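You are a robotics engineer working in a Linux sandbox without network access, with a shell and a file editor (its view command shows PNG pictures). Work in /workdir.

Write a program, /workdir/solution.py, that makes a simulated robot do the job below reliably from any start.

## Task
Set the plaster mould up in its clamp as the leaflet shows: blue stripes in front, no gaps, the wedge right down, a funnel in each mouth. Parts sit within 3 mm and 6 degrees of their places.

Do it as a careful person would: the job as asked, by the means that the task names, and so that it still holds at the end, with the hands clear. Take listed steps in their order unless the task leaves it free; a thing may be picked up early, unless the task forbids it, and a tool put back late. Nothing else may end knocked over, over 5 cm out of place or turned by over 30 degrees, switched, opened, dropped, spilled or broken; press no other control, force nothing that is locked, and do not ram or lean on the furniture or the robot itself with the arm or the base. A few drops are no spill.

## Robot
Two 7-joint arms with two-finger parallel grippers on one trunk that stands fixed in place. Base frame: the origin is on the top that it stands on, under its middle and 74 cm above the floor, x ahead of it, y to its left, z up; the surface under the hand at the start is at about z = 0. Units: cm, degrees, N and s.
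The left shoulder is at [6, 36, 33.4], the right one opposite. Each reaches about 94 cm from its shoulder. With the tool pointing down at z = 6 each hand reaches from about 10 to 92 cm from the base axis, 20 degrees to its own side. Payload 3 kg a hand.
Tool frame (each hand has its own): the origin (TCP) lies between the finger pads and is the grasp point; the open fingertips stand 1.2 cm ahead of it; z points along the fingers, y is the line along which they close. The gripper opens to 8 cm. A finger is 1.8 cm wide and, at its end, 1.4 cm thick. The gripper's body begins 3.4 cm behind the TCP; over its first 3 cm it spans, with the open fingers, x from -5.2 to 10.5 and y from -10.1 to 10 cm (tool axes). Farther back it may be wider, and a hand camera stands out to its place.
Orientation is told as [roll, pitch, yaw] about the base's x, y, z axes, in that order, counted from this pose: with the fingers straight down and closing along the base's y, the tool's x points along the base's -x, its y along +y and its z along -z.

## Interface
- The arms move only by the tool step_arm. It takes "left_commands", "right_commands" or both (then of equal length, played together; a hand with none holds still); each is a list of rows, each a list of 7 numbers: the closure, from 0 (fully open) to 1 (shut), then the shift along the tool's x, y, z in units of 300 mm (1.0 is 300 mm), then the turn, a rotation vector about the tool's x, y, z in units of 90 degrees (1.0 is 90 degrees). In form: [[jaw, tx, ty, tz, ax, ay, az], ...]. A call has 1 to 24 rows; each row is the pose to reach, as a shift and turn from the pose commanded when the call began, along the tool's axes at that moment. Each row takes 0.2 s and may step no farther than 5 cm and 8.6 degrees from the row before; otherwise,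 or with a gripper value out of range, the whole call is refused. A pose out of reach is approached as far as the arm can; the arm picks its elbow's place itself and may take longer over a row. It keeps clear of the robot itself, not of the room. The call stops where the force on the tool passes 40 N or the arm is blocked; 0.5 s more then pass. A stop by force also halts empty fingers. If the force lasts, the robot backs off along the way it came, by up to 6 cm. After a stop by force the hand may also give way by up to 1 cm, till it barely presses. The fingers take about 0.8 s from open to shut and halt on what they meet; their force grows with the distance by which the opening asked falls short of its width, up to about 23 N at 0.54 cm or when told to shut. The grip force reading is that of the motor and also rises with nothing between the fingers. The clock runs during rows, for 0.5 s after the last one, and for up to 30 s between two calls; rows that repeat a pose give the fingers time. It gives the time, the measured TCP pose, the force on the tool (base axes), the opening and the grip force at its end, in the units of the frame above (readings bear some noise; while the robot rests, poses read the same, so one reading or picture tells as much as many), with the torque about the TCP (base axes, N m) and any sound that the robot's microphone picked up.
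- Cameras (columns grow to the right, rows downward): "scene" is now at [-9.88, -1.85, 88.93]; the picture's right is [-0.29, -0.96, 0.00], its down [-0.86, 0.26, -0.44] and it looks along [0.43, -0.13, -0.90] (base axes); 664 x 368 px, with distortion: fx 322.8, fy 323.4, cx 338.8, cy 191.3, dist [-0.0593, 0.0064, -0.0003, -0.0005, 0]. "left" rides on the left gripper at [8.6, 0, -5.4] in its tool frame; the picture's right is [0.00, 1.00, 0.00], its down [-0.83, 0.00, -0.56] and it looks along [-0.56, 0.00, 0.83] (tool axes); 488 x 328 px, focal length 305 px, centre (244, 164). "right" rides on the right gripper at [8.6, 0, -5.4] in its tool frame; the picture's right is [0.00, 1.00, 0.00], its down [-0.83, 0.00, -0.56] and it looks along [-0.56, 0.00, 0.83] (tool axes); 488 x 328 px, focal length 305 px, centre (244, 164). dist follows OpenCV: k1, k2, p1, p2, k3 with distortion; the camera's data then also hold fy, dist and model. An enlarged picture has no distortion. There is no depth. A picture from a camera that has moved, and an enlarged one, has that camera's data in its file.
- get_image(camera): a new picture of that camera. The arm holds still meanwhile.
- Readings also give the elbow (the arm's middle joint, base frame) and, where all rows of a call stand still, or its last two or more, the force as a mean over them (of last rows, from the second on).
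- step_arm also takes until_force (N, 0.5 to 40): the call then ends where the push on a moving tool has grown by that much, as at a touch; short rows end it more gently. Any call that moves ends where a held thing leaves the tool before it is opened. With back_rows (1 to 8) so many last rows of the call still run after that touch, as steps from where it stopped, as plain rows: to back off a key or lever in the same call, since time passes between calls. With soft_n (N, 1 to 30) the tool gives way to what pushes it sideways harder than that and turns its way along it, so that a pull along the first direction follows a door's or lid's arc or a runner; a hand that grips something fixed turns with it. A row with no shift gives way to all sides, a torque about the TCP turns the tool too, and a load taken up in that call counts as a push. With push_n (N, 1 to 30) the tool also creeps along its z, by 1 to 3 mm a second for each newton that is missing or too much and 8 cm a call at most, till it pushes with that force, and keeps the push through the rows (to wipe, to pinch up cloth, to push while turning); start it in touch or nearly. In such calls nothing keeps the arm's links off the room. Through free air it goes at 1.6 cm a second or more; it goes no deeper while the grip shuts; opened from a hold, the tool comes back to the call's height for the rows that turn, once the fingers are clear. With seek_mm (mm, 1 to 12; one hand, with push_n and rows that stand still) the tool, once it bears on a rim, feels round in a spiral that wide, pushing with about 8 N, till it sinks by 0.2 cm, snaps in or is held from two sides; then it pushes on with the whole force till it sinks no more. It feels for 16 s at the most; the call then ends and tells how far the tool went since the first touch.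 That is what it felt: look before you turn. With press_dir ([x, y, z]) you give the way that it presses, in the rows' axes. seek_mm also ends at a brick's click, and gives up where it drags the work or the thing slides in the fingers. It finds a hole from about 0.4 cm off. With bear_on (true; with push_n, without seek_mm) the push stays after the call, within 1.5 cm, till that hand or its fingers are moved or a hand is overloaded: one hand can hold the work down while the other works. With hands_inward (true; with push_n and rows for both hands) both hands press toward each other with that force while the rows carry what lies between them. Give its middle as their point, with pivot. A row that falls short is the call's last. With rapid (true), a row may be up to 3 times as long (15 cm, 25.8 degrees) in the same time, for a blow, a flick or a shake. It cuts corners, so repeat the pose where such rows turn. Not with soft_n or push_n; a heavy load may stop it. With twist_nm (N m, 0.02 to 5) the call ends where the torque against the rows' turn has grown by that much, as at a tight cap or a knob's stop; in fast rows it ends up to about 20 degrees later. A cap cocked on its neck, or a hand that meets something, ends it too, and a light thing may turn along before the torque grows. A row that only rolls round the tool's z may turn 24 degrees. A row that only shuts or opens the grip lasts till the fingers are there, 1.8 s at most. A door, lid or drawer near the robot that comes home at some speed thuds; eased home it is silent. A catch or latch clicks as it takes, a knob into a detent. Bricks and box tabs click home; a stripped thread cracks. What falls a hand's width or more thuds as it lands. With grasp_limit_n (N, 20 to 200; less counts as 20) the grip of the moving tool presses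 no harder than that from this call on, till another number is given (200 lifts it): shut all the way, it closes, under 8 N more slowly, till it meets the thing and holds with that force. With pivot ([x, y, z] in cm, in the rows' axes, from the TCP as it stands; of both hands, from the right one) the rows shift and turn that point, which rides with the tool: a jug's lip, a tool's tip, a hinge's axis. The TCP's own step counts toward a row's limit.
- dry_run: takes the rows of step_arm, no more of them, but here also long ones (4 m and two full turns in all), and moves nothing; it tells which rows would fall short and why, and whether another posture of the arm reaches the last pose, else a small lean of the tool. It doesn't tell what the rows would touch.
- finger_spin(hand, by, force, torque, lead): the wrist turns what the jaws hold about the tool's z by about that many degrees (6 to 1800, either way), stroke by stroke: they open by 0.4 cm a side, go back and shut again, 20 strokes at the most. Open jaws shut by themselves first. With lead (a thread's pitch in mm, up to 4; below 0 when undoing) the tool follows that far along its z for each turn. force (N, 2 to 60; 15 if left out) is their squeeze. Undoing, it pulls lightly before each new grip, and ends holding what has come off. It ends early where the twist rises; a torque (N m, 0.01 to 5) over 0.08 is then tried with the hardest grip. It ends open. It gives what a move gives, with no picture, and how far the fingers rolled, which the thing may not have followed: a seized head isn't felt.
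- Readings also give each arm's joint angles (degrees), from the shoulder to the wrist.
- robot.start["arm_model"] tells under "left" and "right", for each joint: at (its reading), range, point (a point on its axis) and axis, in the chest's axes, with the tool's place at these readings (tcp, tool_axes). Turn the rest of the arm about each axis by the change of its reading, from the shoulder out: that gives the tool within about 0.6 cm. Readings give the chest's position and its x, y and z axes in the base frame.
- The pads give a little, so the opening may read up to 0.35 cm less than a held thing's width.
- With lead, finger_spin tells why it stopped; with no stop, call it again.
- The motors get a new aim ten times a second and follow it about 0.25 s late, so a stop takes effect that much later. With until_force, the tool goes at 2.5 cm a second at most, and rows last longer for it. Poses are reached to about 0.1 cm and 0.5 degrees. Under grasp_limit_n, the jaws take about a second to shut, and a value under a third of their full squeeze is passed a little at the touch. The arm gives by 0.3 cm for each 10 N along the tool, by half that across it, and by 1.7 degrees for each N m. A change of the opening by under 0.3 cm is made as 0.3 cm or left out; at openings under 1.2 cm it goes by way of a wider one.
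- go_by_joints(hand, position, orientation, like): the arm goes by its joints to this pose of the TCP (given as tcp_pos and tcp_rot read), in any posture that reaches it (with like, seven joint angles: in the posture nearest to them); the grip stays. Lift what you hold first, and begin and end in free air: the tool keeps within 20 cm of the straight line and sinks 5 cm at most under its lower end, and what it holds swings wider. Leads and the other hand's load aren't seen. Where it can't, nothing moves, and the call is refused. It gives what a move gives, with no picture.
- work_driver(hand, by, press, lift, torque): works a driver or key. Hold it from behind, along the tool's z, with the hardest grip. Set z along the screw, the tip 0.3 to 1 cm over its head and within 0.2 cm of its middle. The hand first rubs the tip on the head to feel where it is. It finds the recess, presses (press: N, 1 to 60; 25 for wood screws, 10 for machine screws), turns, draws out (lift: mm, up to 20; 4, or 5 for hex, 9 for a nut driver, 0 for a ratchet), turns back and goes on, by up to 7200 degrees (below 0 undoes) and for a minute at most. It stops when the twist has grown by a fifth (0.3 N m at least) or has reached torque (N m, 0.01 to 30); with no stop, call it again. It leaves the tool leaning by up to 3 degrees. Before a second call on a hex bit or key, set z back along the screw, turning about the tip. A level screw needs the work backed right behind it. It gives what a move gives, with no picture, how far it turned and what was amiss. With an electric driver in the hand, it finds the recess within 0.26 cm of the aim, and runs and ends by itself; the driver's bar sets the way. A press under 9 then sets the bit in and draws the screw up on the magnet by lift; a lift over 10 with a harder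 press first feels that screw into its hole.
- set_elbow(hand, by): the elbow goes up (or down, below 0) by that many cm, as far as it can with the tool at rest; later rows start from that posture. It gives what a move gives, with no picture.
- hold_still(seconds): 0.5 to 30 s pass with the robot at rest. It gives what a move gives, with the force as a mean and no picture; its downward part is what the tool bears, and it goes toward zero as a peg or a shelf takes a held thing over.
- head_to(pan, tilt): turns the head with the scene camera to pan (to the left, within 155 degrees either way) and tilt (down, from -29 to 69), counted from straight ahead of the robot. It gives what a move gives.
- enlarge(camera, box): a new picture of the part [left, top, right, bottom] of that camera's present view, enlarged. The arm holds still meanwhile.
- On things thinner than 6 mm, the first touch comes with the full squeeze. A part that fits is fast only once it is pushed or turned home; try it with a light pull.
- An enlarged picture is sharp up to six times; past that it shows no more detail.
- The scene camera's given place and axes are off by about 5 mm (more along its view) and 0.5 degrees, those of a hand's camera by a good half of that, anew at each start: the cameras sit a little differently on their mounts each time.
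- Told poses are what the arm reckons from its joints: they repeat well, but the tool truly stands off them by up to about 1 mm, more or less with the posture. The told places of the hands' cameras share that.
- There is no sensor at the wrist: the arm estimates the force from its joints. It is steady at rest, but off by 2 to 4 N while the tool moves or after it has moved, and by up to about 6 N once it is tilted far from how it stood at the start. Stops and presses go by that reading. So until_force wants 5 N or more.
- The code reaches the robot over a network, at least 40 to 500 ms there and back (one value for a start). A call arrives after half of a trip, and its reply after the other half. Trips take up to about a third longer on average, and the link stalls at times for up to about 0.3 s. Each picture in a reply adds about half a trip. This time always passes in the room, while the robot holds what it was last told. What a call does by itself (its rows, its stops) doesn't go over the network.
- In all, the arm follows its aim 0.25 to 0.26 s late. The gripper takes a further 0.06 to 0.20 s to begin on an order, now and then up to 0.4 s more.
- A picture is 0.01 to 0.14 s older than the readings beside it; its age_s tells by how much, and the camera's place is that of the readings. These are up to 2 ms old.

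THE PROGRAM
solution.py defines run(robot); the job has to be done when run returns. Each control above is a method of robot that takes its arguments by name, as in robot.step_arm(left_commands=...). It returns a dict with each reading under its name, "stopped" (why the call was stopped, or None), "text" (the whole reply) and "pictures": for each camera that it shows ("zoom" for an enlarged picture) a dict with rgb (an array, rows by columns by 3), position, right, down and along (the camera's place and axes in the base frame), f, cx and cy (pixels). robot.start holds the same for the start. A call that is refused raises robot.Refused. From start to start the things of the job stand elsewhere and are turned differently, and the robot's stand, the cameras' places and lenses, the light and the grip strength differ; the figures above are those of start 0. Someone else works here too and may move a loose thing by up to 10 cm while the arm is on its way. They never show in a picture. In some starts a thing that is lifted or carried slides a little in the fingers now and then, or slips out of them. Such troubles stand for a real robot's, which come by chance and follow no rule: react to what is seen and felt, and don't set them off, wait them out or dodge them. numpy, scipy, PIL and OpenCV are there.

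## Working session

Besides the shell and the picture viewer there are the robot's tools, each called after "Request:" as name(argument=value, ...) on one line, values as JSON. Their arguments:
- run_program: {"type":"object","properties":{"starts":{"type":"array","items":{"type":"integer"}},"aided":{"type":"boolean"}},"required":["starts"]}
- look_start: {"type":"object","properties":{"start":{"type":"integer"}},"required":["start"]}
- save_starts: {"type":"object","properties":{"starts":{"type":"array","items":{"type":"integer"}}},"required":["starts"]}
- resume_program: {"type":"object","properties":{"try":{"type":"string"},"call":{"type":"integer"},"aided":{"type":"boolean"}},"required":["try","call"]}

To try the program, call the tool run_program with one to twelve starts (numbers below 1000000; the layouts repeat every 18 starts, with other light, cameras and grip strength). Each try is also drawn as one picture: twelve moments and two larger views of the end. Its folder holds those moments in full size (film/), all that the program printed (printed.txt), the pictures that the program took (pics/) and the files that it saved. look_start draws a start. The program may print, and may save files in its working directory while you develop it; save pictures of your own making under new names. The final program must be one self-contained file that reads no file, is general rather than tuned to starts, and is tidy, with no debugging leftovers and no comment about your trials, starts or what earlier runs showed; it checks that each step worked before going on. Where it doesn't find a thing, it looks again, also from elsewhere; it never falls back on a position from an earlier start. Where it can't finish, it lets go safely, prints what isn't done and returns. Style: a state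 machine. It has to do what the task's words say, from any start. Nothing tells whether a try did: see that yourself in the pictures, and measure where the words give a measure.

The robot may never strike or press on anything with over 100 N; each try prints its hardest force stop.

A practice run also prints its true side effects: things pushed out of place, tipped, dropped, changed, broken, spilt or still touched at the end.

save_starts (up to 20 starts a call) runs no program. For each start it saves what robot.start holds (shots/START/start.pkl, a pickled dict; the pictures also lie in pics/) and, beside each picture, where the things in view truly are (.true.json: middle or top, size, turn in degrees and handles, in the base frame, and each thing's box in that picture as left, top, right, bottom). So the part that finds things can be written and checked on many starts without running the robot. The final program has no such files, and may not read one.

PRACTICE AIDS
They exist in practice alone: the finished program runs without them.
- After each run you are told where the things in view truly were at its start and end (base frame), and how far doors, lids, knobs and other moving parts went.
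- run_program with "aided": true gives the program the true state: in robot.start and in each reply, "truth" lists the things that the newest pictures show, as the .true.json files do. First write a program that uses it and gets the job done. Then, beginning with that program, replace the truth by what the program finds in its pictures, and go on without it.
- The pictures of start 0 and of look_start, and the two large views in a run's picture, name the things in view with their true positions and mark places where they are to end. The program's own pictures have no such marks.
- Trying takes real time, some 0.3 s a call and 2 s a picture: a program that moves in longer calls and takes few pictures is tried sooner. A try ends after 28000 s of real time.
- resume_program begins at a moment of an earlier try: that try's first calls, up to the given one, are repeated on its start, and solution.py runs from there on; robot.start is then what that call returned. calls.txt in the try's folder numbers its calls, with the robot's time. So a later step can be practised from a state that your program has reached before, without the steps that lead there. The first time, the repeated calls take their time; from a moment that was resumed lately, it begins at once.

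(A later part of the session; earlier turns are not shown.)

```bash
cd /workdir; cat src/65_bench.py
```

```text
# ---------------------------------------------------------------- the leaflet's steps and what stands on the table

@dataclass(eq=False)
class Step:
    """How one part goes into the clamp."""
    kind: Kind
    place: np.ndarray                  # in the clamp's frame
    lead: float = 0.8                  # it comes down this far to the right of its place,
    slant: float = 0.0                 # and this much farther for each cm of height
    play: float = 0.45                 # how far above its aim it may come to a stop
    drops: tuple = ((0.0, 0.0),)       # heights at which it may be let go, with their costs


MOULD = 2 * END + 3 * MIDDLE
STEPS = [
    Step(KEYED_END, frame((END / 2, 0, FLOOR))),
    *(Step(MIDDLE_PIECE, frame((END + (i + 0.5) * MIDDLE, 0, FLOOR))) for i in range(3)),
    Step(SOCKETED_END, frame((MOULD - END / 2, 0, FLOOR))),
    Step(BLOCK, frame((MOULD + PAD / 2, 0, FLOOR))),
    Step(WEDGE, frame((MOULD + PAD, 0, FLOOR)), lead=0.1, slant=0.06, play=1.5, drops=((1.2, 0.0), (2.5, 0.5), (4.0, 1.0))),
    *(Step(FUNNEL, frame((END + i * MIDDLE, 0, FLOOR + HEIGHT - FUNNEL_SPOUT[-1][1])), lead=0.0) for i in range(4)),
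]
# The ways up in which a part may be put aside to be taken anew, with their costs.
RESTS = {**{kind: ((EZ, 0), (EX, 12), (-EX, 12)) for kind in MOULD_KINDS}, BLOCK: ((EZ, 0), (EX, 12)),
         WEDGE: ((-WEDGE_SLANT, 0), (EX, 0)), FUNNEL: ((FUNNEL_SIDE, 0), ((1, 0, -0.25), 12))}
FAIR = 12  # a transfer that costs less is not worth a search for a detour
CLUTTER = Thing(plain_kind("unknown things", "", [brick(-5, 75, -150, 150, 0, 11.5)], spacing=50), frame())


def family(kind):
    """The two mould ends cannot be told apart from afar."""
    return KEYED_END if kind in ENDS else kind


class Bench:
    """What is known to stand on the table."""

    def __init__(self, rig):
        self.body = [Thing(MAST, frame()), *(Thing(ARM_BASE, frame((*hand.chain.shoulder[:2], 0))) for hand in rig.hands)]
        self.clamp, self.props, self.loose, self.done, self.surveyed = None, [], [], [], False

    def placed(self, step):
        return Thing(step.kind, self.clamp.pose @ step.place)

    def assembly(self):
        return [self.clamp, *map(self.placed, self.done)] if self.clamp else []

    def things(self, but=None):
        return [thing for thing in self.body + self.assembly() + self.props + self.loose if thing is not but]

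    def steps_left(self):
        return [step for step in STEPS if step not in self.done]

    def missing(self):
        needed = Counter(family(step.kind) for step in self.steps_left())
        return list((needed - Counter(family(thing.kind) for thing in self.loose)).elements())

    def area(self):
        return np.array([TABLE[0], self.clamp.centre[1] + np.array([-55, 55])])

    def planner(self, hand, but=None, other_angles=ASIDE):
        """A planner that keeps off the table, the wall, the neighbouring workplaces and all things but one."""
        limits = [(-5, 150, -150, 150, -5, 0)]
        if self.clamp:
            x, y, _ = self.clamp.centre
            limits += [(x + 33, 150, -150, 150, 0, 150), (-5, 150, y + 60, 200, 0, 20), (-5, 150, -200, y - 60, 0, 20)]
        return Planner(hand, other_angles, self.things(but) + [CLUTTER] * (not self.surveyed), Boxes.spanning(*limits))

    def take_stock(self, views):
        """Forget what the pictures no longer show, and find in them what is missing."""
        for things in (self.props, self.loose):
            things[:] = [thing for thing in things if agreement(thing, views, self.things(but=thing)) > 0.5]
        for step in self.steps_left()[:1]:
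            if family(step.kind) in self.missing():
                self.loose += self.fallen_in(step, views)
        for things, kinds in ((self.props, [LEAFLET]), (self.loose, self.missing()), (self.props, [STAND])):
            wanted = [kind for kind in kinds if all(prop.kind is not kind for prop in self.props)]
            things += discover(views, wanted, self.area(), self.things())

    def fallen_in(self, step, views):
        """The step's part, if it stands in the clamp at or next to its place."""
        cover = self.things()
        starts = [Thing(step.kind, self.placed(step).pose @ frame((x, 0, z))) for x in (0, step.lead) for z in (0, 0.8)]
        fits = [fit(start, views, cover, ANY_WAY) for start in starts]
        score, best = max(((agreement(thing, views, cover), thing) for thing in fits), key=lambda pair: pair[0])
        return [best] if score > 0.6 and not overlap(best, cover) else []

    def refine(self, views, but):
        """Correct the places of the things that close pictures show well."""
        for thing in self.props + self.loose:
            cover = self.things(but=thing)
            if thing is not but and thing.kind is not LEAFLET and any(view.shows(thing.centre) for view in views):
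                better = fit(thing, views, cover)
                if agreement(better, views, cover, enough=1.0) > 0.7:
                    thing.pose = better.pose

    def align_assembly(self, views):
        """Correct the clamp's place, with all that is in it, to how the pictures show it."""
        cover = self.body + self.props + self.loose
        motion = alignment(self.assembly(), views, cover, NUDGED, (0.4, 0.25, 0.15))
        self.clamp.pose = shifted(self.clamp.pose, apply(motion, self.clamp.centre) - self.clamp.centre)

    def amiss(self, views):
        """The steps whose parts the pictures show out of place; in the closed mould only the stripe marks a piece."""
        self.align_assembly(views)
        parts = self.assembly()

        def sound(part):
            cover = [thing for thing in self.body + self.props + parts if thing is not part]
            if part.kind in MOULD_KINDS:
                return sum(stripe_shows(part, view, cover) for view in views) >= 0
            found = fit(part, views, cover, ANY_WAY, (0.4, 0.25, 0.15))
            return in_place(found, part, views[0], 0.5) and agreement(found, views, cover) > 0.35

        return [step for step, part in zip(self.done, parts[1:]) if not sound(part)]

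    def free_rests(self, thing, hand, count=5):
        """Poses, with costs, in which the hand could put the thing aside on the table."""
        x, y, _ = self.clamp.centre
        spots = np.stack(np.meshgrid(np.arange(12, x + 8, 2), np.arange(y - 32, y + 33, 2), [0.0]), -1).reshape(-1, 3)
        room = Boxes.joined(other.boxes for other in self.things(but=thing)).gap_to_points(spots + EZ)
        reach = np.linalg.norm(spots[:, :2] - hand.chain.shoulder[:2], axis=1)
        costs = np.maximum(0, 12 - room) / 2 + np.maximum(0, np.abs(reach - 52) - 14) / 3 + np.maximum(0, 22 - spots[:, 0]) / 3
        chosen = []
        for i in np.argsort(costs):
            if room[i] > thing.kind.shape.radius + 0.5 and all(np.linalg.norm(spots[i] - spots[j]) > 8 for j in chosen):
                chosen.append(i)
        return [(frame(spots[i], turn(EZ, yaw)) @ resting(thing.kind, up), costs[i] + cost)
                for i in chosen[:count] for yaw in range(0, 360, 45) for up, cost in RESTS[thing.kind]]

    def to_place(self, hand, thing, step, held=None):
        """A transfer of the thing into the clamp, or None; held is the grasp if the hand has the thing already."""
        goals = [(raised(self.placed(step).pose, height), cost) for height, cost in step.drops]
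        transfer = self.planner(hand, but=thing).transfer(thing, goals, step.lead * self.clamp.pose[:3, 0], held)
        return transfer and replace(transfer, final=True)

    def to_rest(self, hand, thing, held=None):
        """Transfers that put the thing aside in different ways, the easiest first."""
        planner, rests = self.planner(hand, but=thing), self.free_rests(thing, hand)
        while rests and (plan := planner.transfer(thing, rests, np.zeros(3), held)):
            yield plan
            rests = [(pose, cost) for pose, cost in rests if distance(pose, plan.goal) > 7 or all(
                angle_between(pose @ symmetry, plan.goal) > 60 for symmetry in symmetries(thing.kind))]

    def shoves(self, hand, thing):
        """Transfers that push a hemmed-in thing along the table, the shortest first."""
        planner, corners = self.planner(hand, but=thing), apply(thing.pose, thing.kind.shape.corners)
        others = Boxes.joined(other.boxes for other in self.things(but=thing))
        level_axis = thing.pose[:3, np.abs(thing.pose[2, :3]).argmin()]
        yaws = angle_about(EZ, EX, level_axis) + np.arange(0, 360, 90)
        for length, way in itertools.product((4, 7, 10), turn(EZ, yaws) @ EX):
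            gaps = thing.kind.boxes.gap(np.array([shifted(thing.pose, share * way) for share in range(length + 1)]), others)
            if gaps.min() > min(gaps[0], 1.0) - 0.2:
                behind = thing.centre + (((corners - thing.centre) @ way).min() - 2) * way
                for pose, posture in planner.pushes((*behind[:2], 0.7), yaws, length * way):
                    if hand_boxes(0).gap(pose, thing.boxes)[0] > TIGHT_GAP:
                        yield Transfer(hand, thing, inverse(thing.pose) @ pose, 0, 0, shifted(thing.pose, length * way), posture, None, length)
                        break

    def onward(self, move, step, regrip):
        """The way on for a thing that is held otherwise than planned: to its goal, or else aside to be taken anew."""
        hand, thing = move.hand, move.thing
        held = Grasps(*(np.array([value]) for value in (move.grasp, move.width, move.opening, 0.0)))
        if move.final:
            same = None if regrip else self.to_place(hand, thing, step, held)
        else:
            same = self.planner(hand, but=thing).transfer(thing, [(move.goal, 0)], np.zeros(3), held)
        return same or next(self.to_rest(hand, thing, held), None)

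    def plan(self, hands, things, step):
        """The next transfer for the step: one of the things into the clamp, or else a part aside so that this can follow."""
        def direct():
            return cheapest(self.to_place(hand, thing, step) for thing in things for hand in hands)

        def takeable():
            return direct() or not asides and any(next(self.to_rest(hand, thing), None) for thing in things for hand in hands)

        def helps(move, test=direct):
            now, move.thing.pose = move.thing.pose, move.goal
            helpful = test()
            move.thing.pose = now
            return helpful

        def hinders(other):
            self.loose.remove(other)
            freed = takeable()
            self.loose.append(other)
            return freed

        def moves(thing):
            return sorted((move for hand in hands for move in itertools.islice(self.to_rest(hand, thing), 4)), key=lambda m: m.cost)

        found = direct()
        if found and found.cost < FAIR:
            return found
        asides, ways = [move for thing in things for move in moves(thing)], [(found.cost, found)] if found else []
        for move in asides:
            if sequel := helps(move):
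                ways.append((move.cost / 2 + sequel.cost + 2, move))
                if sequel.cost < FAIR:
                    break
        if ways:
            return min(ways, key=lambda way: way[0])[1]
        sites = np.array([thing.centre for thing in (*things, self.placed(step))])
        for other in [other for other in self.loose if other not in things and other.boxes.gap_to_points(sites).min() < 13]:
            if hinders(other) and (clearings := [move for move in moves(other) if distance(move.goal, other.pose) > 8]):
                return next(filter(helps, clearings), clearings[0])
        shoves = (move for thing in things for hand in hands for move in self.shoves(hand, thing))
        return cheapest(asides) or next((move for move in shoves if helps(move, takeable)), None)
```

```bash
cd /workdir; cat src/70_job.py
```

```text
# ---------------------------------------------------------------- the job as a state machine

MOST_TROUBLES, MOST_MOVES = 30, 40
CLEAR, PRESS = 18.0, 28
CALIBRATION_SIGHTS = ((0, 85, 42), (100, 60, 27), (180, 55, 28), (260, 60, 27))
SEARCHES = (((-10, 24), (-10, 0), (-10, -24)), ((-22, -36), (0, -30), (-22, 0), (0, 30), (-22, 36)))


def sights_near(bearing, elevation, reach):
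    return [(bearing + b, min(90, elevation + e), reach + r, abs(b) / 20 + e / 10 + r / 6)
            for b in (0, -20, 20, -40, 40) for e in (0, 10, 20) for r in (0, 6)]


class Job:
    """Each state is a method that does its part, checks it and returns the next state."""

    def __init__(self, robot):
        self.rig = Rig(robot)
        self.bench = Bench(self.rig)
        self.step = self.move = self.first_grasp = None
        self.holding, self.examined, self.fresh_views = False, set(), []
        self.troubles = self.moves = self.setbacks = 0

    def run(self):
        state = self.survey
        while state:
            try:
                state = state()
            except Trouble as trouble:
                print(f"Trouble: {trouble}.")
                self.troubles += 1
                state = self.recover if self.troubles <= MOST_TROUBLES else self.give_up

    # ---- getting about and looking

    def swing(self, hand, posture):
        """Take the hand, with what it holds, to the posture on a free way."""
        boxes, held = hand_boxes(hand.width), self.move.thing if self.holding and hand is self.move.hand else None
        if held:
            in_jaws = inverse(self.move.grasp)
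            boxes = Boxes.joined([boxes, held.kind.boxes.at(in_jaws), held.kind.boxes.at(shifted(in_jaws, SLIDE * EZ))])
        if np.abs(hand.angles - posture).max() > 1:
            stops = self.bench.planner(hand, held, hand.other.angles).route(posture, boxes)
            if stops is None:
                if hand.pose[2, 3] < 40:
                    hand.reach(raised(hand.pose, 4))
                raise Trouble(f"there is no free way for the {hand.side} arm")
            for stop in stops:
                hand.swing(stop)

    def park(self, hand):
        if hand.astray > 3:
            self.swing(hand, ASIDE)

    def view_of(self, hand, target, sights):
        """A picture of the target from the best of the sights that the hand can get to, or None."""
        self.park(hand.other)
        for posture in self.bench.planner(hand).viewpoints(target, sights)[:3]:
            with suppress(Trouble):
                self.swing(hand, posture)
                return hand.look()
        return None

    def calibrate(self, hand):
        """Learn how the hand's camera sits, from pictures of the clamp on all sides."""
        if hand.eye.calibrated:
            return
        bench, veer = self.bench, 25 * (self.troubles % 3)
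        sights = [sights_near(bearing + veer, *rest) for bearing, *rest in CALIBRATION_SIGHTS]
        views = list(filter(None, (self.view_of(hand, bench.clamp.centre, choice) for choice in sights)))
        clamp, score = calibrate_on(bench.clamp, hand.eye, views, bench.things(but=bench.clamp)) if len(views) > 1 else (None, 0)
        if score < 0.68:
            raise Trouble(f"the {hand.side} camera does not make out the clamp")
        bench.clamp.pose, hand.eye.calibrated = clamp.pose, True

    def handier(self, point):
        """Both hands, first the one for which the point lies at the easier distance."""
        return sorted(self.rig.hands, key=lambda hand: abs(np.linalg.norm(point[:2] - hand.chain.shoulder[:2]) - 42))

    def find_clamp(self):
        for pan in self.rig.robot.start["head pan, tilt"][0] + np.array([0, -35, 35]):
            overview = self.rig.overview(pan)
            for self.bench.clamp in discover([overview], [CLAMP], TABLE, self.bench.things()):
                self.bench.props = discover([overview], [LEAFLET], self.bench.area(), self.bench.things())
                return overview
        raise Trouble("the clamp is not to be seen")

    # ---- holding things

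    def check_hold(self):
        """See how the thing now sits in the jaws; returns the picture."""
        move, hand, thing = self.move, self.move.hand, self.move.thing
        view, before = hand.look(), move.grasp
        if not hand.gripping:
            raise Trouble(f"the {thing.kind.name} slipped from the jaws")
        thing.pose = hand.pose @ inverse(before)
        thing.pose = held_pose(thing, view, hand.pose, self.bench.things(but=thing))
        move.grasp = inverse(thing.pose) @ hand.pose
        if distance(move.grasp, before) > 0.6 or angle_between(move.grasp, before) > 6:
            raise Trouble(f"the {thing.kind.name} slid in the jaws")
        return view

    def let_go(self):
        move, hand = self.move, self.move.hand
        hand.set_jaws(move.opening)
        move.thing.pose, self.holding = move.goal, False
        hand.glide(raised(hand.pose, HOVER))

    def clear_hands(self):
        """Raise both hands above the things; a thing that was lost is forgotten, one that is stuck is let go."""
        if self.holding and not self.move.hand.gripping:
            self.holding = False
            self.bench.loose.remove(self.move.thing)
        for hand in self.rig.hands:
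            if hand.gripping and not self.holding:
                hand.set_jaws(self.move.opening)
            if hand.pose[2, 3] < CLEAR:
                hand.reach(raised(hand.pose, CLEAR - hand.pose[2, 3]), force=15)
            if not hand.gripping:
                hand.set_jaws(FULLY_OPEN)

    # ---- states

    def survey(self):
        """Find the clamp and all loose things, from the head and then from above with the hands."""
        bench, self.bench.surveyed = self.bench, False
        for hand in sorted(self.rig.hands, key=lambda hand: -hand.astray):
            self.swing(hand, LOOKOUT)
        overview = self.rig.overview(angle_about(EZ, EX, bench.clamp.centre + 10 * EX)) if bench.clamp else self.find_clamp()
        views, self.fresh_views = [overview, *self.fresh_views], []
        for offsets in SEARCHES:
            for x, y in offsets:
                target = bench.clamp.centre * (1, 1, 0) + (x, y, 2)
                hand = self.handier(target)[0]
                self.calibrate(hand)
                views += filter(None, [self.view_of(hand, target, [(b, e, 42, (90 - e) / 10) for b in range(0, 360, 45) for e in (75, 88)])])
            if not overview.eye.calibrated:
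                fit(bench.clamp, [overview], bench.body, FIXED, (1.6, 1.2, 0.8, 0.5, 0.3, 0.15), eye=overview.eye)
                overview.eye.calibrated = True
            bench.take_stock(views)
            if not bench.missing():
                break
        bench.surveyed = True
        return self.choose

    def choose(self):
        """Plan the next transfer; a thing is examined before it is taken."""
        bench = self.bench
        if not bench.steps_left():
            return self.inspect
        self.step = step = bench.steps_left()[0]
        things = [thing for thing in bench.loose if thing.kind is step.kind or (
            family(thing.kind) is family(step.kind) and thing not in self.examined)]
        if not things:
            raise Trouble(f"no {step.kind.name} is to be seen")
        self.move = bench.plan(self.rig.hands, things, step)
        if self.move is None:
            raise Trouble(f"there is no way to take the {step.kind.name}")
        return self.approach if self.move.thing in self.examined else self.examine

    def examine(self):
        """Look at the thing from close by until its place and its way round are certain."""
        thing, bench, views, bearings = self.move.thing, self.bench, [], []
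        for hand in (self.move.hand,) * 4 + (self.move.hand.other,) * 2:
            self.calibrate(hand)
            cover = bench.things(but=thing)
            view = self.view_of(hand, thing.centre, close_sights(thing, cover, views))
            if view is None:
                continue
            views.append(view)
            self.fresh_views = views
            if len(views) == 1:
                thing.pose = relocate(thing, view, cover).pose
            found, margin = identify(fit(thing, views, cover, ANY_WAY), views, cover)
            if agreement(found, views, cover) < 0.55:
                bench.loose.remove(thing)
                raise Trouble(f"the {thing.kind.name} is not where it was seen")
            thing.kind, thing.pose = found.kind, settled(found)
            if len(views) > 1 and margin > 3.5:
                bench.refine(views, but=thing)
                self.examined.add(thing)
                self.fresh_views = []
                seated = thing.kind is self.step.kind and in_place(thing, bench.placed(self.step), view)
                return self.tick_off if seated else self.choose
        raise Trouble(f"the pictures do not show which way round the {thing.kind.name} is")

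    def approach(self):
        """Bring the open jaws round the thing, looking on the way whether it is still there."""
        move, hand, thing = self.move, self.move.hand, self.move.thing
        self.moves += 1
        if self.moves > MOST_MOVES:
            return self.give_up
        self.calibrate(hand)
        self.park(hand.other)
        self.swing(hand, move.above_thing)
        hand.set_jaws(move.opening)
        self.examined.discard(thing)
        for height, limit in ((HOVER, 1.0), (0.0, 0.5)):
            if not hand.reach(raised(thing.pose @ move.grasp, height)):
                hand.shunned.append(thing.pose @ move.grasp)
                raise Trouble(f"the hand met something on its way to the {thing.kind.name}")
            view, cover = hand.look(), self.bench.things(but=thing)
            if evidence(thing, view, cover)[1] < 0.1:
                continue
            found = fit(thing, [view], cover, UNTURNED, (0.6, 0.4, 0.2))
            if agreement(found, [view], cover, enough=0.2) < 0.45 or mismatch(found, thing) > limit:
                self.fresh_views = [view]
                raise Trouble(f"the {thing.kind.name} has been moved")
            thing.pose = found.pose
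        hand.reach(thing.pose @ move.grasp)
        return self.grip if move.width else self.shove

    def shove(self):
        """Push the thing along the table, out of its corner."""
        move, hand = self.move, self.move.hand
        start, end = hand.pose, move.goal @ move.grasp
        if not hand.reach(shifted(end, 0.8 * unit((end - start)[:3, 3])), force=10):
            hand.shunned.append(start)
            raise Trouble(f"the {move.thing.kind.name} cannot be pushed")
        hand.glide(end)
        self.let_go()
        return self.examine

    def grip(self):
        """Shut the jaws on the thing and lift it."""
        move, hand, bench = self.move, self.move.hand, self.bench
        hand.set_jaws(0)
        if abs(hand.width - move.width) > 0.6:
            raise Trouble(f"the jaws did not close on the {move.thing.kind.name}")
        if move.thing.kind in MOULD_KINDS and mismatch(move.thing, bench.placed(self.step)) < 1:
            hand.reach(shifted(hand.pose, self.step.lead * bench.clamp.pose[:3, 0]), speed=1.0)
        lifted = hand.reach(raised(hand.pose, 2.5), force=15)
        if hand.gripping and not lifted:
            raise Trouble(f"the {move.thing.kind.name} does not come free")
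        self.holding, self.first_grasp, self.setbacks = True, move.grasp, 0
        hand.glide(raised(hand.pose, HOVER - 2.5))
        return self.carry

    def carry(self):
        self.check_hold()
        self.swing(self.move.hand, self.move.above_goal)
        return self.lower if self.move.final else self.put_aside

    def put_aside(self):
        """Set the thing down on the table, to be taken in another way or to be out of the way."""
        move, hand = self.move, self.move.hand
        for height in (HOVER, 2.0):
            self.check_hold()
            if not hand.reach(raised(move.goal @ move.grasp, height)):
                raise Trouble(f"the {move.thing.kind.name} met something on its way down")
        hand.reach(raised(move.goal @ move.grasp, -0.4), speed=0.8, force=6)
        self.let_go()
        return self.examine

    def lower(self):
        """Bring the part down into the clamp a little beside its place, aiming anew on the way."""
        move, hand, bench, step = self.move, self.move.hand, self.bench, self.step
        in_clamp, slant = inverse(bench.clamp.pose) @ move.goal, step.slant * (1 + self.setbacks % 2)

        def aim(height):
            lead = step.lead + slant * (height + in_clamp[2, 3] - step.place[2, 3])
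            return bench.clamp.pose @ shifted(in_clamp, (lead, 0, height)) @ move.grasp

        for height, speed in ((HOVER, 2.5), (2.3, 2.5), (-0.5, 0.8)):
            bench.align_assembly([self.check_hold()])
            hand.reach(aim(hand.pose[2, 3] - aim(0)[2, 3]))
            hand.reach(aim(height), speed)
            if not hand.gripping or hand.pose[2, 3] > aim(max(height, 0))[2, 3] + step.play:
                raise Trouble(f"the {step.kind.name} does not go down into its place")
        return self.release if step.kind in (WEDGE, FUNNEL) else self.slide

    def slide(self):
        """Push the part to the left until it bears on its neighbour."""
        hand, left = self.move.hand, -self.bench.clamp.pose[:3, 0]
        hand.reach(shifted(hand.pose, (self.step.lead + 0.6) * left), speed=0.4, force=12)
        return self.release

    def release(self):
        self.let_go()
        return self.press if self.step.kind is WEDGE else self.verify

    def press(self):
        """Push the wedge right down with the shut fingers."""
        bench, wedge = self.bench, self.move.thing
        top = apply(bench.placed(self.step).pose, np.insert(np.mean(WEDGE_PROFILE[2:], 0), 1, 0))
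        for hand in (self.move.hand, self.move.hand.other):
            for pose, posture in bench.planner(hand, but=wedge).pushes(top, range(0, 360, 30))[:1]:
                self.calibrate(hand)
                self.park(hand.other)
                self.swing(hand, posture)
                hand.set_jaws(0)
                hand.reach(raised(pose, 2.5))
                hand.reach(raised(pose, -1.5), speed=0.6, force=PRESS)
                hand.glide(raised(pose, HOVER))
                hand.set_jaws(FULLY_OPEN)
                self.move.hand = hand
                return self.verify
        raise Trouble("the top of the wedge is out of reach")

    def verify(self):
        """Measure where the part has come to sit; if one picture leaves a doubt, it is examined."""
        bench, thing, step = self.bench, self.move.thing, self.step
        view, cover = self.move.hand.look(), bench.things(but=thing)
        bench.align_assembly([view])
        thing.pose = bench.placed(step).pose
        found = fit(thing, [view], cover, ANY_WAY)
        return self.tick_off if in_place(found, thing, view) and agreement(found, [view], cover) > 0.4 else self.examine

    def tick_off(self):
        self.bench.loose.remove(self.move.thing)
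        self.bench.done.append(self.step)
        return self.choose

    def inspect(self):
        """Look the whole mould over from the front; a funnel or the wedge that is amiss is set again."""
        bench = self.bench
        target = apply(bench.clamp.pose, (MOULD / 2 + 1.5, 0, 6))
        hand, front = self.handier(target)[0], heading(bench.clamp.pose) - 90
        self.calibrate(hand)
        views = list(filter(None, (self.view_of(hand, target, sights_near(front + aside, 40, 28)) for aside in (-25, 25))))
        amiss = bench.amiss(views)
        if not amiss:
            return self.finish
        bench.done = [step for step in bench.done if step not in amiss]
        if any(step.kind not in (WEDGE, FUNNEL) for step in amiss):
            return self.give_up
        self.fresh_views = views
        raise Trouble(f"the {amiss[0].kind.name} no longer sits in its place")

    def recover(self):
        """Get the hands clear; go on with what they still hold, or else from a new survey."""
        self.rig.call("hold_still", seconds=1.0)
        self.clear_hands()
        return self.replan if self.holding else self.survey

    def replan(self):
        """Find a new way for the held thing; a heavy one that has slid far, or one that will not go in, is taken anew."""
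        move = self.move
        self.setbacks += 1
        if self.setbacks > 3:
            move.hand.shunned.append(move.goal @ move.grasp)
        regrip = self.setbacks > 3 or (move.thing.kind in MOULD_KINDS and distance(move.grasp, self.first_grasp) > 1.2)
        self.move = self.bench.onward(move, self.step, regrip) or move
        return self.carry

    def finish(self):
        for hand in self.rig.hands:
            with suppress(Trouble):
                self.park(hand)

    def give_up(self):
        """Set down what is held, draw back and tell what is left."""
        with suppress(Trouble):
            if self.holding:
                hand = self.move.hand
                self.move = self.bench.onward(replace(self.move, final=True), self.step, regrip=True) or self.move
                with suppress(Trouble):
                    self.swing(hand, self.move.above_goal)
                hand.reach(raised(hand.pose, -hand.pose[2, 3]), force=6)
                self.let_go()
            self.clear_hands()
        print("Not done:", ", ".join(step.kind.name for step in self.bench.steps_left()) or "the last inspection")
        return self.finish


def run(robot):
    Job(robot).run()
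```

```bash
cd /workdir; cat src/45_finding.py src/35_parts.py src/50_body.py
```

```text
# ---------------------------------------------------------------- finding things

CELL, DIRECTIONS = 0.25, 12
TABLE = np.array([(-4.0, 72.0), (-100.0, 100.0)])


def resting(kind, up, base=0.0):
    """Pose of a thing with the given direction of its own upward, its centre over the origin and its foot at base."""
    up = unit(up)
    rotation = turn(unit(np.cross(up, EZ)) if abs(up[2]) < 1 else EX, angle_of(up, EZ))
    x, y, _ = rotation @ kind.shape.centre
    return frame((-x, -y, base - (kind.shape.corners @ rotation[2]).min()), rotation)


class Template:
    """The level outline by which a thing that rests one way up is known from above."""

    def __init__(self, kind, up=EZ, base=0.0, level=None, band=0.8, yaws=(0, 360), tries=2, odds=1.0, bare=()):
        self.kind, self.pose, self.tries, self.odds, shape = kind, resting(kind, up, base), tries, odds, kind.shape
        self.bare = apply(self.pose, np.reshape(bare, (-1, 3)))[:, :2]
        points, skin, rotation = apply(self.pose, shape.points), apply(self.pose, shape.skin), self.pose[:3, :3]
        tangents, upward = shape.tangents @ rotation.T, shape.normals @ rotation[2]
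        above = apply(inverse(self.pose), (0, -1, 500))
        on_top = (shape.skin_normals @ rotation[2] > 0.3) & ~shape.hides(shape.skin, above)
        self.level = np.median(skin[on_top, 2]) if level is None else level
        edge = (upward.max(1) > 0.05) & (shape.sharp | (upward.min(1) <= 0.05)) & ~shape.hides(shape.points, above)
        edge = self.spread(edge & (np.abs(points[:, 2] - self.level) < band) & (np.abs(tangents[:, 2]) < 0.95), 50)
        self.outline, self.slopes = points[edge, :2], np.degrees(np.arctan2(tangents[edge, 1], tangents[edge, 0]))
        self.inside = skin[self.spread(on_top & (np.abs(skin[:, 2] - self.level) < band), 16), :2]
        self.radius = np.linalg.norm(np.r_[self.outline, self.inside, self.bare], axis=1).max()
        self.yaws = np.arange(*yaws, min(12.0, 36 / self.radius))

    @staticmethod
    def spread(mask, count):
        chosen = np.flatnonzero(mask)
        return chosen[np.linspace(0, len(chosen) - 1, min(count, len(chosen))).astype(int)]

    def flatten(self, view, area):
        """The picture as it lies on this template's level, and the place of each of its cells."""
        xs, ys = (np.arange(low - self.radius - 1, high + self.radius + 1, CELL) for low, high in area)
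        places = np.stack(np.meshgrid(xs, ys, [self.level], indexing="ij"), -1)[:, :, 0]
        pixels = view.project(places)
        steps = [np.gradient(pixels, axis=axis) / 4 for axis in (0, 1)]
        flat = sum(view.colours(pixels + a * steps[0] + b * steps[1]) for a in (-1, 1) for b in (-1, 1)) / 4
        return flat, view.shows(places), places

    def match(self, view, area):
        """Likely poses within the area, the best first."""
        area = view.footprint(area, self.level)
        if area is None:
            return []
        flat, shown, places = self.flatten(view, area)
        paint = (view.painted(flat, self.kind.colour) & shown).astype(np.uint8)
        if paint.sum() < 20:
            return []
        gx, gy = (cv2.Sobel(flat, -1, *order) / 4 / np.sqrt(flat.mean(2, keepdims=True) / 100 + 0.1) for order in ((0, 1), (1, 0)))
        xx, xy, yy = (gx * gx).sum(2), (gx * gy).sum(2), (gy * gy).sum(2)
        angles = np.radians(np.arange(DIRECTIONS) * 180 / DIRECTIONS).astype(np.float32)
        across = [np.sqrt(np.abs(xx * s * s - 2 * xy * s * c + yy * c * c)) for s, c in zip(np.sin(angles), np.cos(angles))]
        strength = [np.clip((across[i] - 1.6 * across[i - DIRECTIONS // 2] - 3) / 4, 0, 5) for i in range(DIRECTIONS)]
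        answers = [np.rint((a + cv2.dilate(a, None)) / 2).astype(np.uint8) for a in strength]
        margin = int(self.radius / CELL) + 2
        rows, columns = np.array(paint.shape) - 2 * margin

        def window(image, offset):
            i, j = margin + np.rint(offset / CELL).astype(int)
            return image[i:i + rows, j:j + columns]

        best, best_yaw = np.zeros((rows, columns), np.int16), np.zeros((rows, columns))
        for yaw in self.yaws:
            spin = turn(EZ, yaw)[:2, :2].T
            directions = np.rint((self.slopes + yaw) * DIRECTIONS / 180).astype(int) % DIRECTIONS
            edges = sum(window(answers[d], offset) for d, offset in zip(directions, self.outline @ spin))
            painted = sum(window(paint, offset) for offset in self.inside @ spin).astype(np.int16)
            score = edges * (painted - sum(window(paint, offset) for offset in self.bare @ spin))
            best_yaw[score > best] = yaw
            best = np.maximum(best, score)
        share = best / (5 * len(self.outline) * len(self.inside))
        peaks, poses = np.argwhere((best == cv2.dilate(best, np.ones((7, 7)))) & (share > 0.2)), []
        for i, j in sorted(peaks, key=lambda peak: -share[tuple(peak)])[:200]:
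            pose = frame((*places[i + margin, j + margin, :2], 0), turn(EZ, best_yaw[i, j])) @ self.pose
            if all(distance(pose, other) > max(1.0, self.radius / 10) for other in poses):
                poses.append(pose)
        return poses


FACING, HALF, ROUND = (-140, -40), (0, 180), (0, 1)
WEDGE_SLANT, FUNNEL_SIDE = unit((10.4, 0, -1.29)), unit((0.92, 0, 0.39))
TEMPLATES = [
    Template(LEAFLET, base=0.7, level=1.2, band=2.5, yaws=FACING, tries=8, bare=[(x, -2, 0) for x in np.linspace(-20, 20, 14)]),
    Template(CLAMP, level=1.4, band=1.1, yaws=FACING), Template(STAND, yaws=HALF),
    Template(MIDDLE_PIECE, yaws=HALF, tries=8), Template(KEYED_END, tries=10), Template(BLOCK, yaws=HALF, tries=3),
    Template(WEDGE, base=0.5), Template(WEDGE, -WEDGE_SLANT), Template(FUNNEL, base=0.9, yaws=ROUND, tries=8),
    Template(FUNNEL, FUNNEL_SIDE, level=1.8, band=1.8, tries=4, odds=0.9),
    Template(FUNNEL, -EZ, level=1.0, band=1.2, yaws=ROUND, odds=0.8), Template(KEYED_END, EX, odds=0.85),
    Template(MIDDLE_PIECE, EX, odds=0.85), Template(WEDGE, EY, odds=0.85), Template(WEDGE, -EY, odds=0.85),
    *(Template(kind, up, yaws=HALF, odds=0.8) for kind, up in (
        (MIDDLE_PIECE, EY), (MIDDLE_PIECE, -EZ), (KEYED_END, -EX), (KEYED_END, EY), (KEYED_END, -EZ), (BLOCK, EX), (BLOCK, EY))),
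]


def overlap(thing, others, allowed=0.7):
    solid = [other.boxes for other in others if STAND not in (thing.kind, other.kind)]
    return bool(solid) and thing.kind.boxes.gap(thing.pose, Boxes.joined(solid))[0] < -allowed


def settle_on(guess, view, cover):
    """The best of several fits from near a rough guess; long things have many parallel edges to mistake."""
    starts = [guess, Thing(WEDGE, about(guess.centre, EZ, 180) @ guess.pose)] if guess.kind is WEDGE else [guess]
    if guess.kind.shape.radius > 8:
        starts = [Thing(guess.kind, guess.pose @ frame((x, y, 0))) for x in (-1, 0, 1) for y in np.arange(-1.5, 1.6, 0.5)]
    spread = ABOUT_LEVEL if guess.kind.shape.radius > 8 else LEVEL
    fits = [fit(start, [view], cover, spread, reaches=(0.7, 0.4, 0.2)) for start in starts]
    return max(((evidence(thing, view, cover)[0], thing) for thing in fits), key=lambda pair: pair[0])


def discover(views, wanted, area, known):
    """The wanted kinds of things, at most as often as they are listed, that the pictures show in the area."""
    candidates, wanted, found = [], list(wanted), []
    for view, template in itertools.product(views, [template for template in TEMPLATES if template.kind in wanted]):
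        guesses = (Thing(template.kind, pose) for pose in template.match(view, area))
        guesses = (g for g in guesses if not overlap(g, known, 1.2) and view.sees(apply(g.pose, g.kind.shape.corners), known).any())
        for guess in itertools.islice(guesses, template.tries):
            score, thing = settle_on(guess, view, known)
            if score > 0.35:
                candidates.append((template.odds * agreement(thing, views, known), template.odds, thing))
    for score, odds, thing in sorted(candidates, key=lambda candidate: -candidate[0]):
        others = known + found
        if score > 0.3 and thing.kind in wanted and not overlap(thing, others):
            if odds * agreement(thing, views, others, enough=0.3 * len(views) ** 0.5) > 0.45:
                wanted.remove(thing.kind)
                found.append(thing)
    return found


def calibrate_on(clamp, eye, views, cover):
    """Fit the camera's mount and the clamp's place to several views; returns the clamp and how well they all agree."""
    eye.mount = np.zeros(6)
    clamp = settle_on(clamp, views[0], cover)[1]
    seen = [settle_on(clamp, view, cover)[1] for view in views]
    points = [CLAMP.shape.points[view.outline(thing, cover)] for thing, view in zip(seen, views)]
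    pixels = [view.project(apply(thing.pose, edge)) for thing, view, edge in zip(seen, views, points)]

    def misses(values):
        eye.mount, pose = values[3:], on_table(*values[:3])
        errors = [view.project(apply(pose, edge)) - aim for view, edge, aim in zip(views, points, pixels)]
        return np.r_[np.concatenate(errors).ravel() / 2, 3 * eye.mount / MOUNT_SPREAD]

    values = least_squares(misses, np.r_[clamp.pose[:2, 3], heading(clamp.pose), eye.mount], loss="soft_l1").x
    eye.mount = values[3:]
    clamp = fit(Thing(CLAMP, on_table(*values[:3])), views, cover, LEVEL, (0.3, 0.2, 0.15, 0.1), eye=eye)
    return clamp, np.mean([evidence(clamp, view, cover)[0] for view in views])


def relocate(thing, view, cover):
    """The thing as a first close picture shows it, which may be a little off the place where it was seen from afar."""
    starts = [Thing(thing.kind, shifted(thing.pose, (x, y, 0))) for x, y in ((0, 0), (1, 0), (-1, 0), (0, 1), (0, -1))]
    return max((settle_on(start, view, cover) for start in starts), key=lambda pair: pair[0])[1]


def settled(thing):
    """The thing's pose, with a funnel turned about its own axis so that its y is level."""
    if thing.kind is not FUNNEL:
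        return thing.pose
    up = thing.pose[2, :3]
    return thing.pose @ frame(rotation=turn(EZ, np.degrees(np.arctan2(up[1], up[0])) if abs(up[2]) < 0.98 else 0))


def held_pose(thing, view, tool, cover):
    """Where a thing is in the jaws; it may have slid down or turned between the pads since it was last seen."""
    def attempt(drop, degrees, spread=TURNED_IN_JAWS):
        start = Thing(thing.kind, raised(tool @ frame(rotation=turn(EY, degrees)) @ inverse(tool) @ thing.pose, -drop))
        found = fit(start, [view], cover, spread, (0.5, 0.3, 0.15, 0.08), axes=axes)
        score, share = evidence(found, view, cover)
        return score * min(1.0, share / 0.25), found.pose

    level = unit(np.cross(tool[:3, 1], EZ))
    axes = np.transpose([level, tool[:3, 1], np.cross(level, tool[:3, 1])])
    (score, pose), turned = attempt(0, 0, SLID_IN_JAWS), attempt(0, 0)
    score, pose = turned if turned[0] > score + 0.06 else (score, pose)
    if score < 0.75:
        starts = itertools.product(np.arange(-0.6, 3.7, 0.6), range(-30, 31, 10))
        rival = max((attempt(*start) for start in starts), key=lambda pair: pair[0])
        score, pose = rival if rival[0] > max(0.6, score + 0.15) else (score, pose)
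    return pose if score > 0.5 else thing.pose


def offsets(thing, other):
    """How far points of the thing are from the same points of the other; a funnel may be turned about its axis."""
    points = np.array([(0, 0, 0), (0, 0, 4.0)]) if thing.kind is FUNNEL else thing.kind.shape.corners
    return apply(thing.pose, points) - apply(other.pose, points)


def mismatch(thing, other):
    return np.linalg.norm(offsets(thing, other), axis=1).max()


def in_place(thing, place, view, tolerance=0.35):
    """Whether a thing sits at the place; along the line of sight a picture tells that less well."""
    errors = np.array([offsets(Thing(thing.kind, thing.pose @ symmetry), place) for symmetry in symmetries(thing.kind)])
    sight = unit(place.centre - view.pose[:3, 3])
    return np.linalg.norm(errors - 0.6 * (errors @ sight)[..., None] * sight, axis=2).max(1).min() < tolerance


def close_sights(thing, cover, earlier):
    """Sights for examining a thing: from the side, unhidden, showing two faces, and unlike the earlier views."""
    sights, facing = [], heading(thing.pose @ frame(rotation=turn(EZ, 90)))
    for bearing, elevation, reach in itertools.product(facing + np.arange(15, 360, 30), (42, 54, 66), (21, 27)):
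        direction = turn(EZ, bearing) @ turn(EY, -elevation) @ EX
        points, eye = apply(thing.pose, thing.kind.shape.skin[::20]), thing.centre + reach * direction
        hidden = np.any([o.kind.shape.hides(apply(inverse(o.pose), points), apply(inverse(o.pose), eye)) for o in cover], 0).mean()
        alike = sum(max(0, 50 - angle_of(direction, view.pose[:3, 3] - thing.centre)) / 12 for view in earlier)
        askew = abs(abs(np.cos(np.radians(bearing - facing))) - 0.8)
        sights.append((bearing, elevation, reach, 5 * hidden + alike + 2 * askew + abs(elevation - 48) / 15 + (reach - 21) / 10))
    return sorted(sights, key=lambda sight: sight[3])
# ---------------------------------------------------------------- the things of the job
# Their frames follow the leaflet: x runs from the plain post to the slanted one, y to the back, z up.

WIDTH, HEIGHT, FLOOR = 5.6, 7.8, 1.2
END, MIDDLE, PAD = 3.0, 4.2, 2.0
MOUTH, STRIPE, ROUNDING = 0.85, 4.45, 0.045
CAVITY = ((MOUTH, HEIGHT), (MOUTH, 5.8), (1.5, 3.3), (1.5, 2.9), (0.9, 1.2))
WEDGE_PROFILE = ((0, 0), (1.56, 0), (2.85, 10.4), (0, 10.4))
FUNNEL_SPOUT, FUNNEL_BOWL = ((0.55, 0), (0.75, 0.35), (0.75, 1.3)), ((1.15, 1.3), (1.75, 2.6), (1.75, 4.0))


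@dataclass(eq=False)
class Kind:
    name: str
    colour: str
    shape: Shape
    boxes: Boxes


@dataclass(eq=False)
class Thing:
    kind: Kind
    pose: np.ndarray

    @property
    def centre(self):
        return apply(self.pose, self.kind.shape.centre)

    @property
    def boxes(self):
        return self.kind.boxes.at(self.pose)


def plain_kind(name, colour, solids, **details):
    return Kind(name, colour, Shape(solids, **details), Boxes.spanning(*map(bounds, solids)))


def mould_kind(name, thickness, open_sides):
    lines = []
    for side in open_sides:
        outline = [(y, z) for y, z in CAVITY] + [(-y, z) for y, z in CAVITY[::-1]]
        lines += [(np.array([(side * thickness / 2, y, z) for y, z in outline]), side * EX),
                  (arc(MOUTH, HEIGHT, side * thickness / 2, 90 * side, 90 * side + 180), EZ)]

    def hollow(points):
        radii, heights = np.array(CAVITY[::-1]).T
        radius = np.interp(points[:, 2], heights, radii, left=0)
        return np.any([np.hypot(points[:, 0] - side * thickness / 2, points[:, 1]) < radius for side in open_sides], 0)

    body = brick(-thickness / 2, thickness / 2, -WIDTH / 2, WIDTH / 2, 0, HEIGHT)
    return plain_kind(name, "cream", [body], lines=lines, hollow=hollow)


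def funnel_kind():
    bowl = Boxes.spanning((-1.75, 1.75, -0.7, 0.7, 1.5, 4.0))
    boxes = [Boxes.spanning((-0.6, 0.6, -0.6, 0.6, 0, 1.5))] + [bowl.at(frame(rotation=turn(EZ, 45 * i))) for i in range(4)]
    shape = Shape([lathe(*FUNNEL_SPOUT), lathe(*FUNNEL_BOWL)], lines=[(arc(1.57, 4.0), EZ)])
    return Kind("funnel", "yellow", shape, Boxes.joined(boxes))


def clamp_kind():
    rail = prism(((2.88, FLOOR), (3.6, FLOOR), (3.6, 2.0), (3.1, 2.0), (2.88, 1.65)), 11.15)[:, [1, 0, 2]] + 11.17 * EX
    slanted_post = prism(((22.35, FLOOR), (23.0, 6.6), (23.33, 7.2), (25.35, 7.2), (25.35, FLOOR)), 3.35)
    return plain_kind("clamp", "slate", [
        brick(-2, 25.35, -4, 4, 0, FLOOR), rail, rail * (1, -1, 1), brick(-2, 0, -3.35, 3.35, FLOOR, 7.7),
        slanted_post, brick(-4.1, -2, -2, 2, 0, 0.45), brick(25.35, 27.5, -2, 2, 0, 0.45)], spacing=0.5)


def leaflet_kind():
    lean = frame((0, 0, 0.75), turn(EX, -30))
    sheet = apply(lean, brick(-21, 21, 0, 0.1, 0, 29.7))
    return Kind("leaflet", "paper", Shape([sheet], spacing=1.0), Boxes.spanning((-21, 21, 0, 15, 0, 29.7)).at(lean))


KEYED_END = mould_kind("keyed mould end", END, [1])
MIDDLE_PIECE = mould_kind("middle mould piece", MIDDLE, [1, -1])
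SOCKETED_END = mould_kind("socketed mould end", END, [-1])
BLOCK = plain_kind("pressure block", "brown", [
    brick(*np.array([-PAD / 2, PAD / 2, -WIDTH / 2, WIDTH / 2, 0, 7.0]) + ROUNDING * np.tile([1, -1], 3))])
WEDGE = plain_kind("wedge", "red", [prism(WEDGE_PROFILE, 2.2)])
FUNNEL = funnel_kind()
CLAMP = clamp_kind()
STAND = plain_kind("funnel stand", "wood", [brick(-11.77, 11.77, -2.8, 2.8, 0, 2.2)], spacing=0.5)
LEAFLET = leaflet_kind()

ENDS, MOULD_KINDS = (KEYED_END, SOCKETED_END), (KEYED_END, MIDDLE_PIECE, SOCKETED_END)


def about(point, axis, degrees):
    """A turn about the axis through the point, or a stack of them."""
    return frame(point) @ frame(rotation=turn(unit(axis), degrees)) @ frame(np.negative(point))


def flips(kind):
    return np.array([frame()] + [about(kind.shape.centre, axis, 180) for axis in np.eye(3)])


def symmetries(kind):
    """The turns, in its own frame, after which a thing is as good as before."""
    return about((0, 0, 0), EZ, np.arange(0, 360, 15)) if kind is FUNNEL else flips(kind) if kind is BLOCK else frame()[None]


def lookalikes(thing):
    """The thing itself and whatever could be mistaken for it at the same place."""
    if thing.kind is WEDGE:
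        tip, top = np.mean(WEDGE_PROFILE[:2], 0), np.mean(WEDGE_PROFILE[2:], 0)
        return [thing, Thing(WEDGE, thing.pose @ about((tip[0], 0, 0), (top[0] - tip[0], 0, top[1]), 180))]
    if thing.kind in MOULD_KINDS:
        return [Thing(kind, thing.pose @ flip) for kind in (ENDS if thing.kind in ENDS else [thing.kind]) for flip in flips(kind)]
    return [thing]
# ---------------------------------------------------------------- the robot's own body

HAND_CAMERA = frame((8.6, 0, -5.4), turn(EY, -34.2) @ turn(EZ, 90))
FULLY_OPEN, FINGERTIP = 8.0, 1.2
LOOKOUT, ASIDE = np.array([15.0, -35, 0, 115, 0, 95, -20]), np.array([-10.0, -35, 0, 115, 0, 95, -20])
MAST = plain_kind("camera mast", "", [
    brick(-5.2, 5.2, -5.2, 5.2, 0, 8), brick(-12, 8, -3, 3, 8, 12.5), brick(-5, 2, -2.2, 2.2, 12.5, 28),
    brick(-11, -1, -2.2, 2.2, 28, 50), brick(-16, -8, -2.5, 2.5, 50, 80)], spacing=5)
ARM_BASE = plain_kind("arm base", "", [
    brick(-15.5, 7.2, -9.5, 9.5, 0, 3), brick(-13, 6.5, -7.5, 7.5, 3, 14), brick(-6.5, 6.5, -6.5, 6.5, 14, 30)], spacing=5)


def hand_boxes(width):
    """The gripper with its camera and wrist, in the tool frame."""
    half = width / 2
    return Boxes.spanning(
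        (-0.9, 0.9, half, half + 1.4, -2.0, FINGERTIP), (-0.9, 0.9, -half - 1.4, -half, -2.0, FINGERTIP),
        (-1.05, 1.05, half, half + 2.5, -3.4, -1.4), (-1.05, 1.05, -half - 2.5, -half, -3.4, -1.4),
        (-2.0, 2.0, -10.2, 10.2, -11.0, -3.4), (-5.2, -2.0, -1.7, 1.7, -8.2, -4.5), (8.0, 11.0, -1.3, 1.3, -8.5, -5.0),
        (2.0, 9.0, -0.7, 0.7, -10.0, -7.0), (-4.5, 4.5, -10.0, 10.0, -15.5, -11.0))


def finger_balls(tool, width):
    balls = np.array([(0, side * (width / 2 + radius), z, radius) for side in (-1, 1)
                      for z, radius in ((0.6, 1.6), (-0.8, 1.6), (-2.4, 2.0), (-3.8, 2.0))])
    return np.c_[apply(tool, balls[:, :3]), balls[:, 3]]


def arm_balls(chain, angles):
    """Balls (x, y, z, radius) that cover an arm from its shoulder to its flange, for a stack of postures."""
    links = chain.links(angles)
    elbow, wrist = (apply(links[..., i, :, :], chain.points[i][None]) for i in (3, 4))
    flange = apply(links[..., 6, :, :] @ chain.tool, [(0, 0, -16), (0, 0, -23)])
    shoulder = apply(links[..., 0, :, :], chain.shoulder + np.array([[-6], [0], [6]]) * chain.axes[1])
    upper = chain.shoulder + np.array([[0.25], [0.5], [0.75], [1.0]]) * (elbow - chain.shoulder)
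    fore = elbow + np.array([[0.2], [0.4], [0.6], [0.8], [1.0]]) * (wrist - elbow)
    centres = np.concatenate([shoulder, upper, fore, flange], -2)
    radii = np.array([7.5, 7.5, 7.5, 8.0, 8.0, 9.0, 10.0, 9.0, 8.0, 9.5, 10.5, 9.0, 6.0, 7.5])
    return np.concatenate([centres, np.broadcast_to(radii[:, None], (*centres.shape[:-1], 1))], -1)
```

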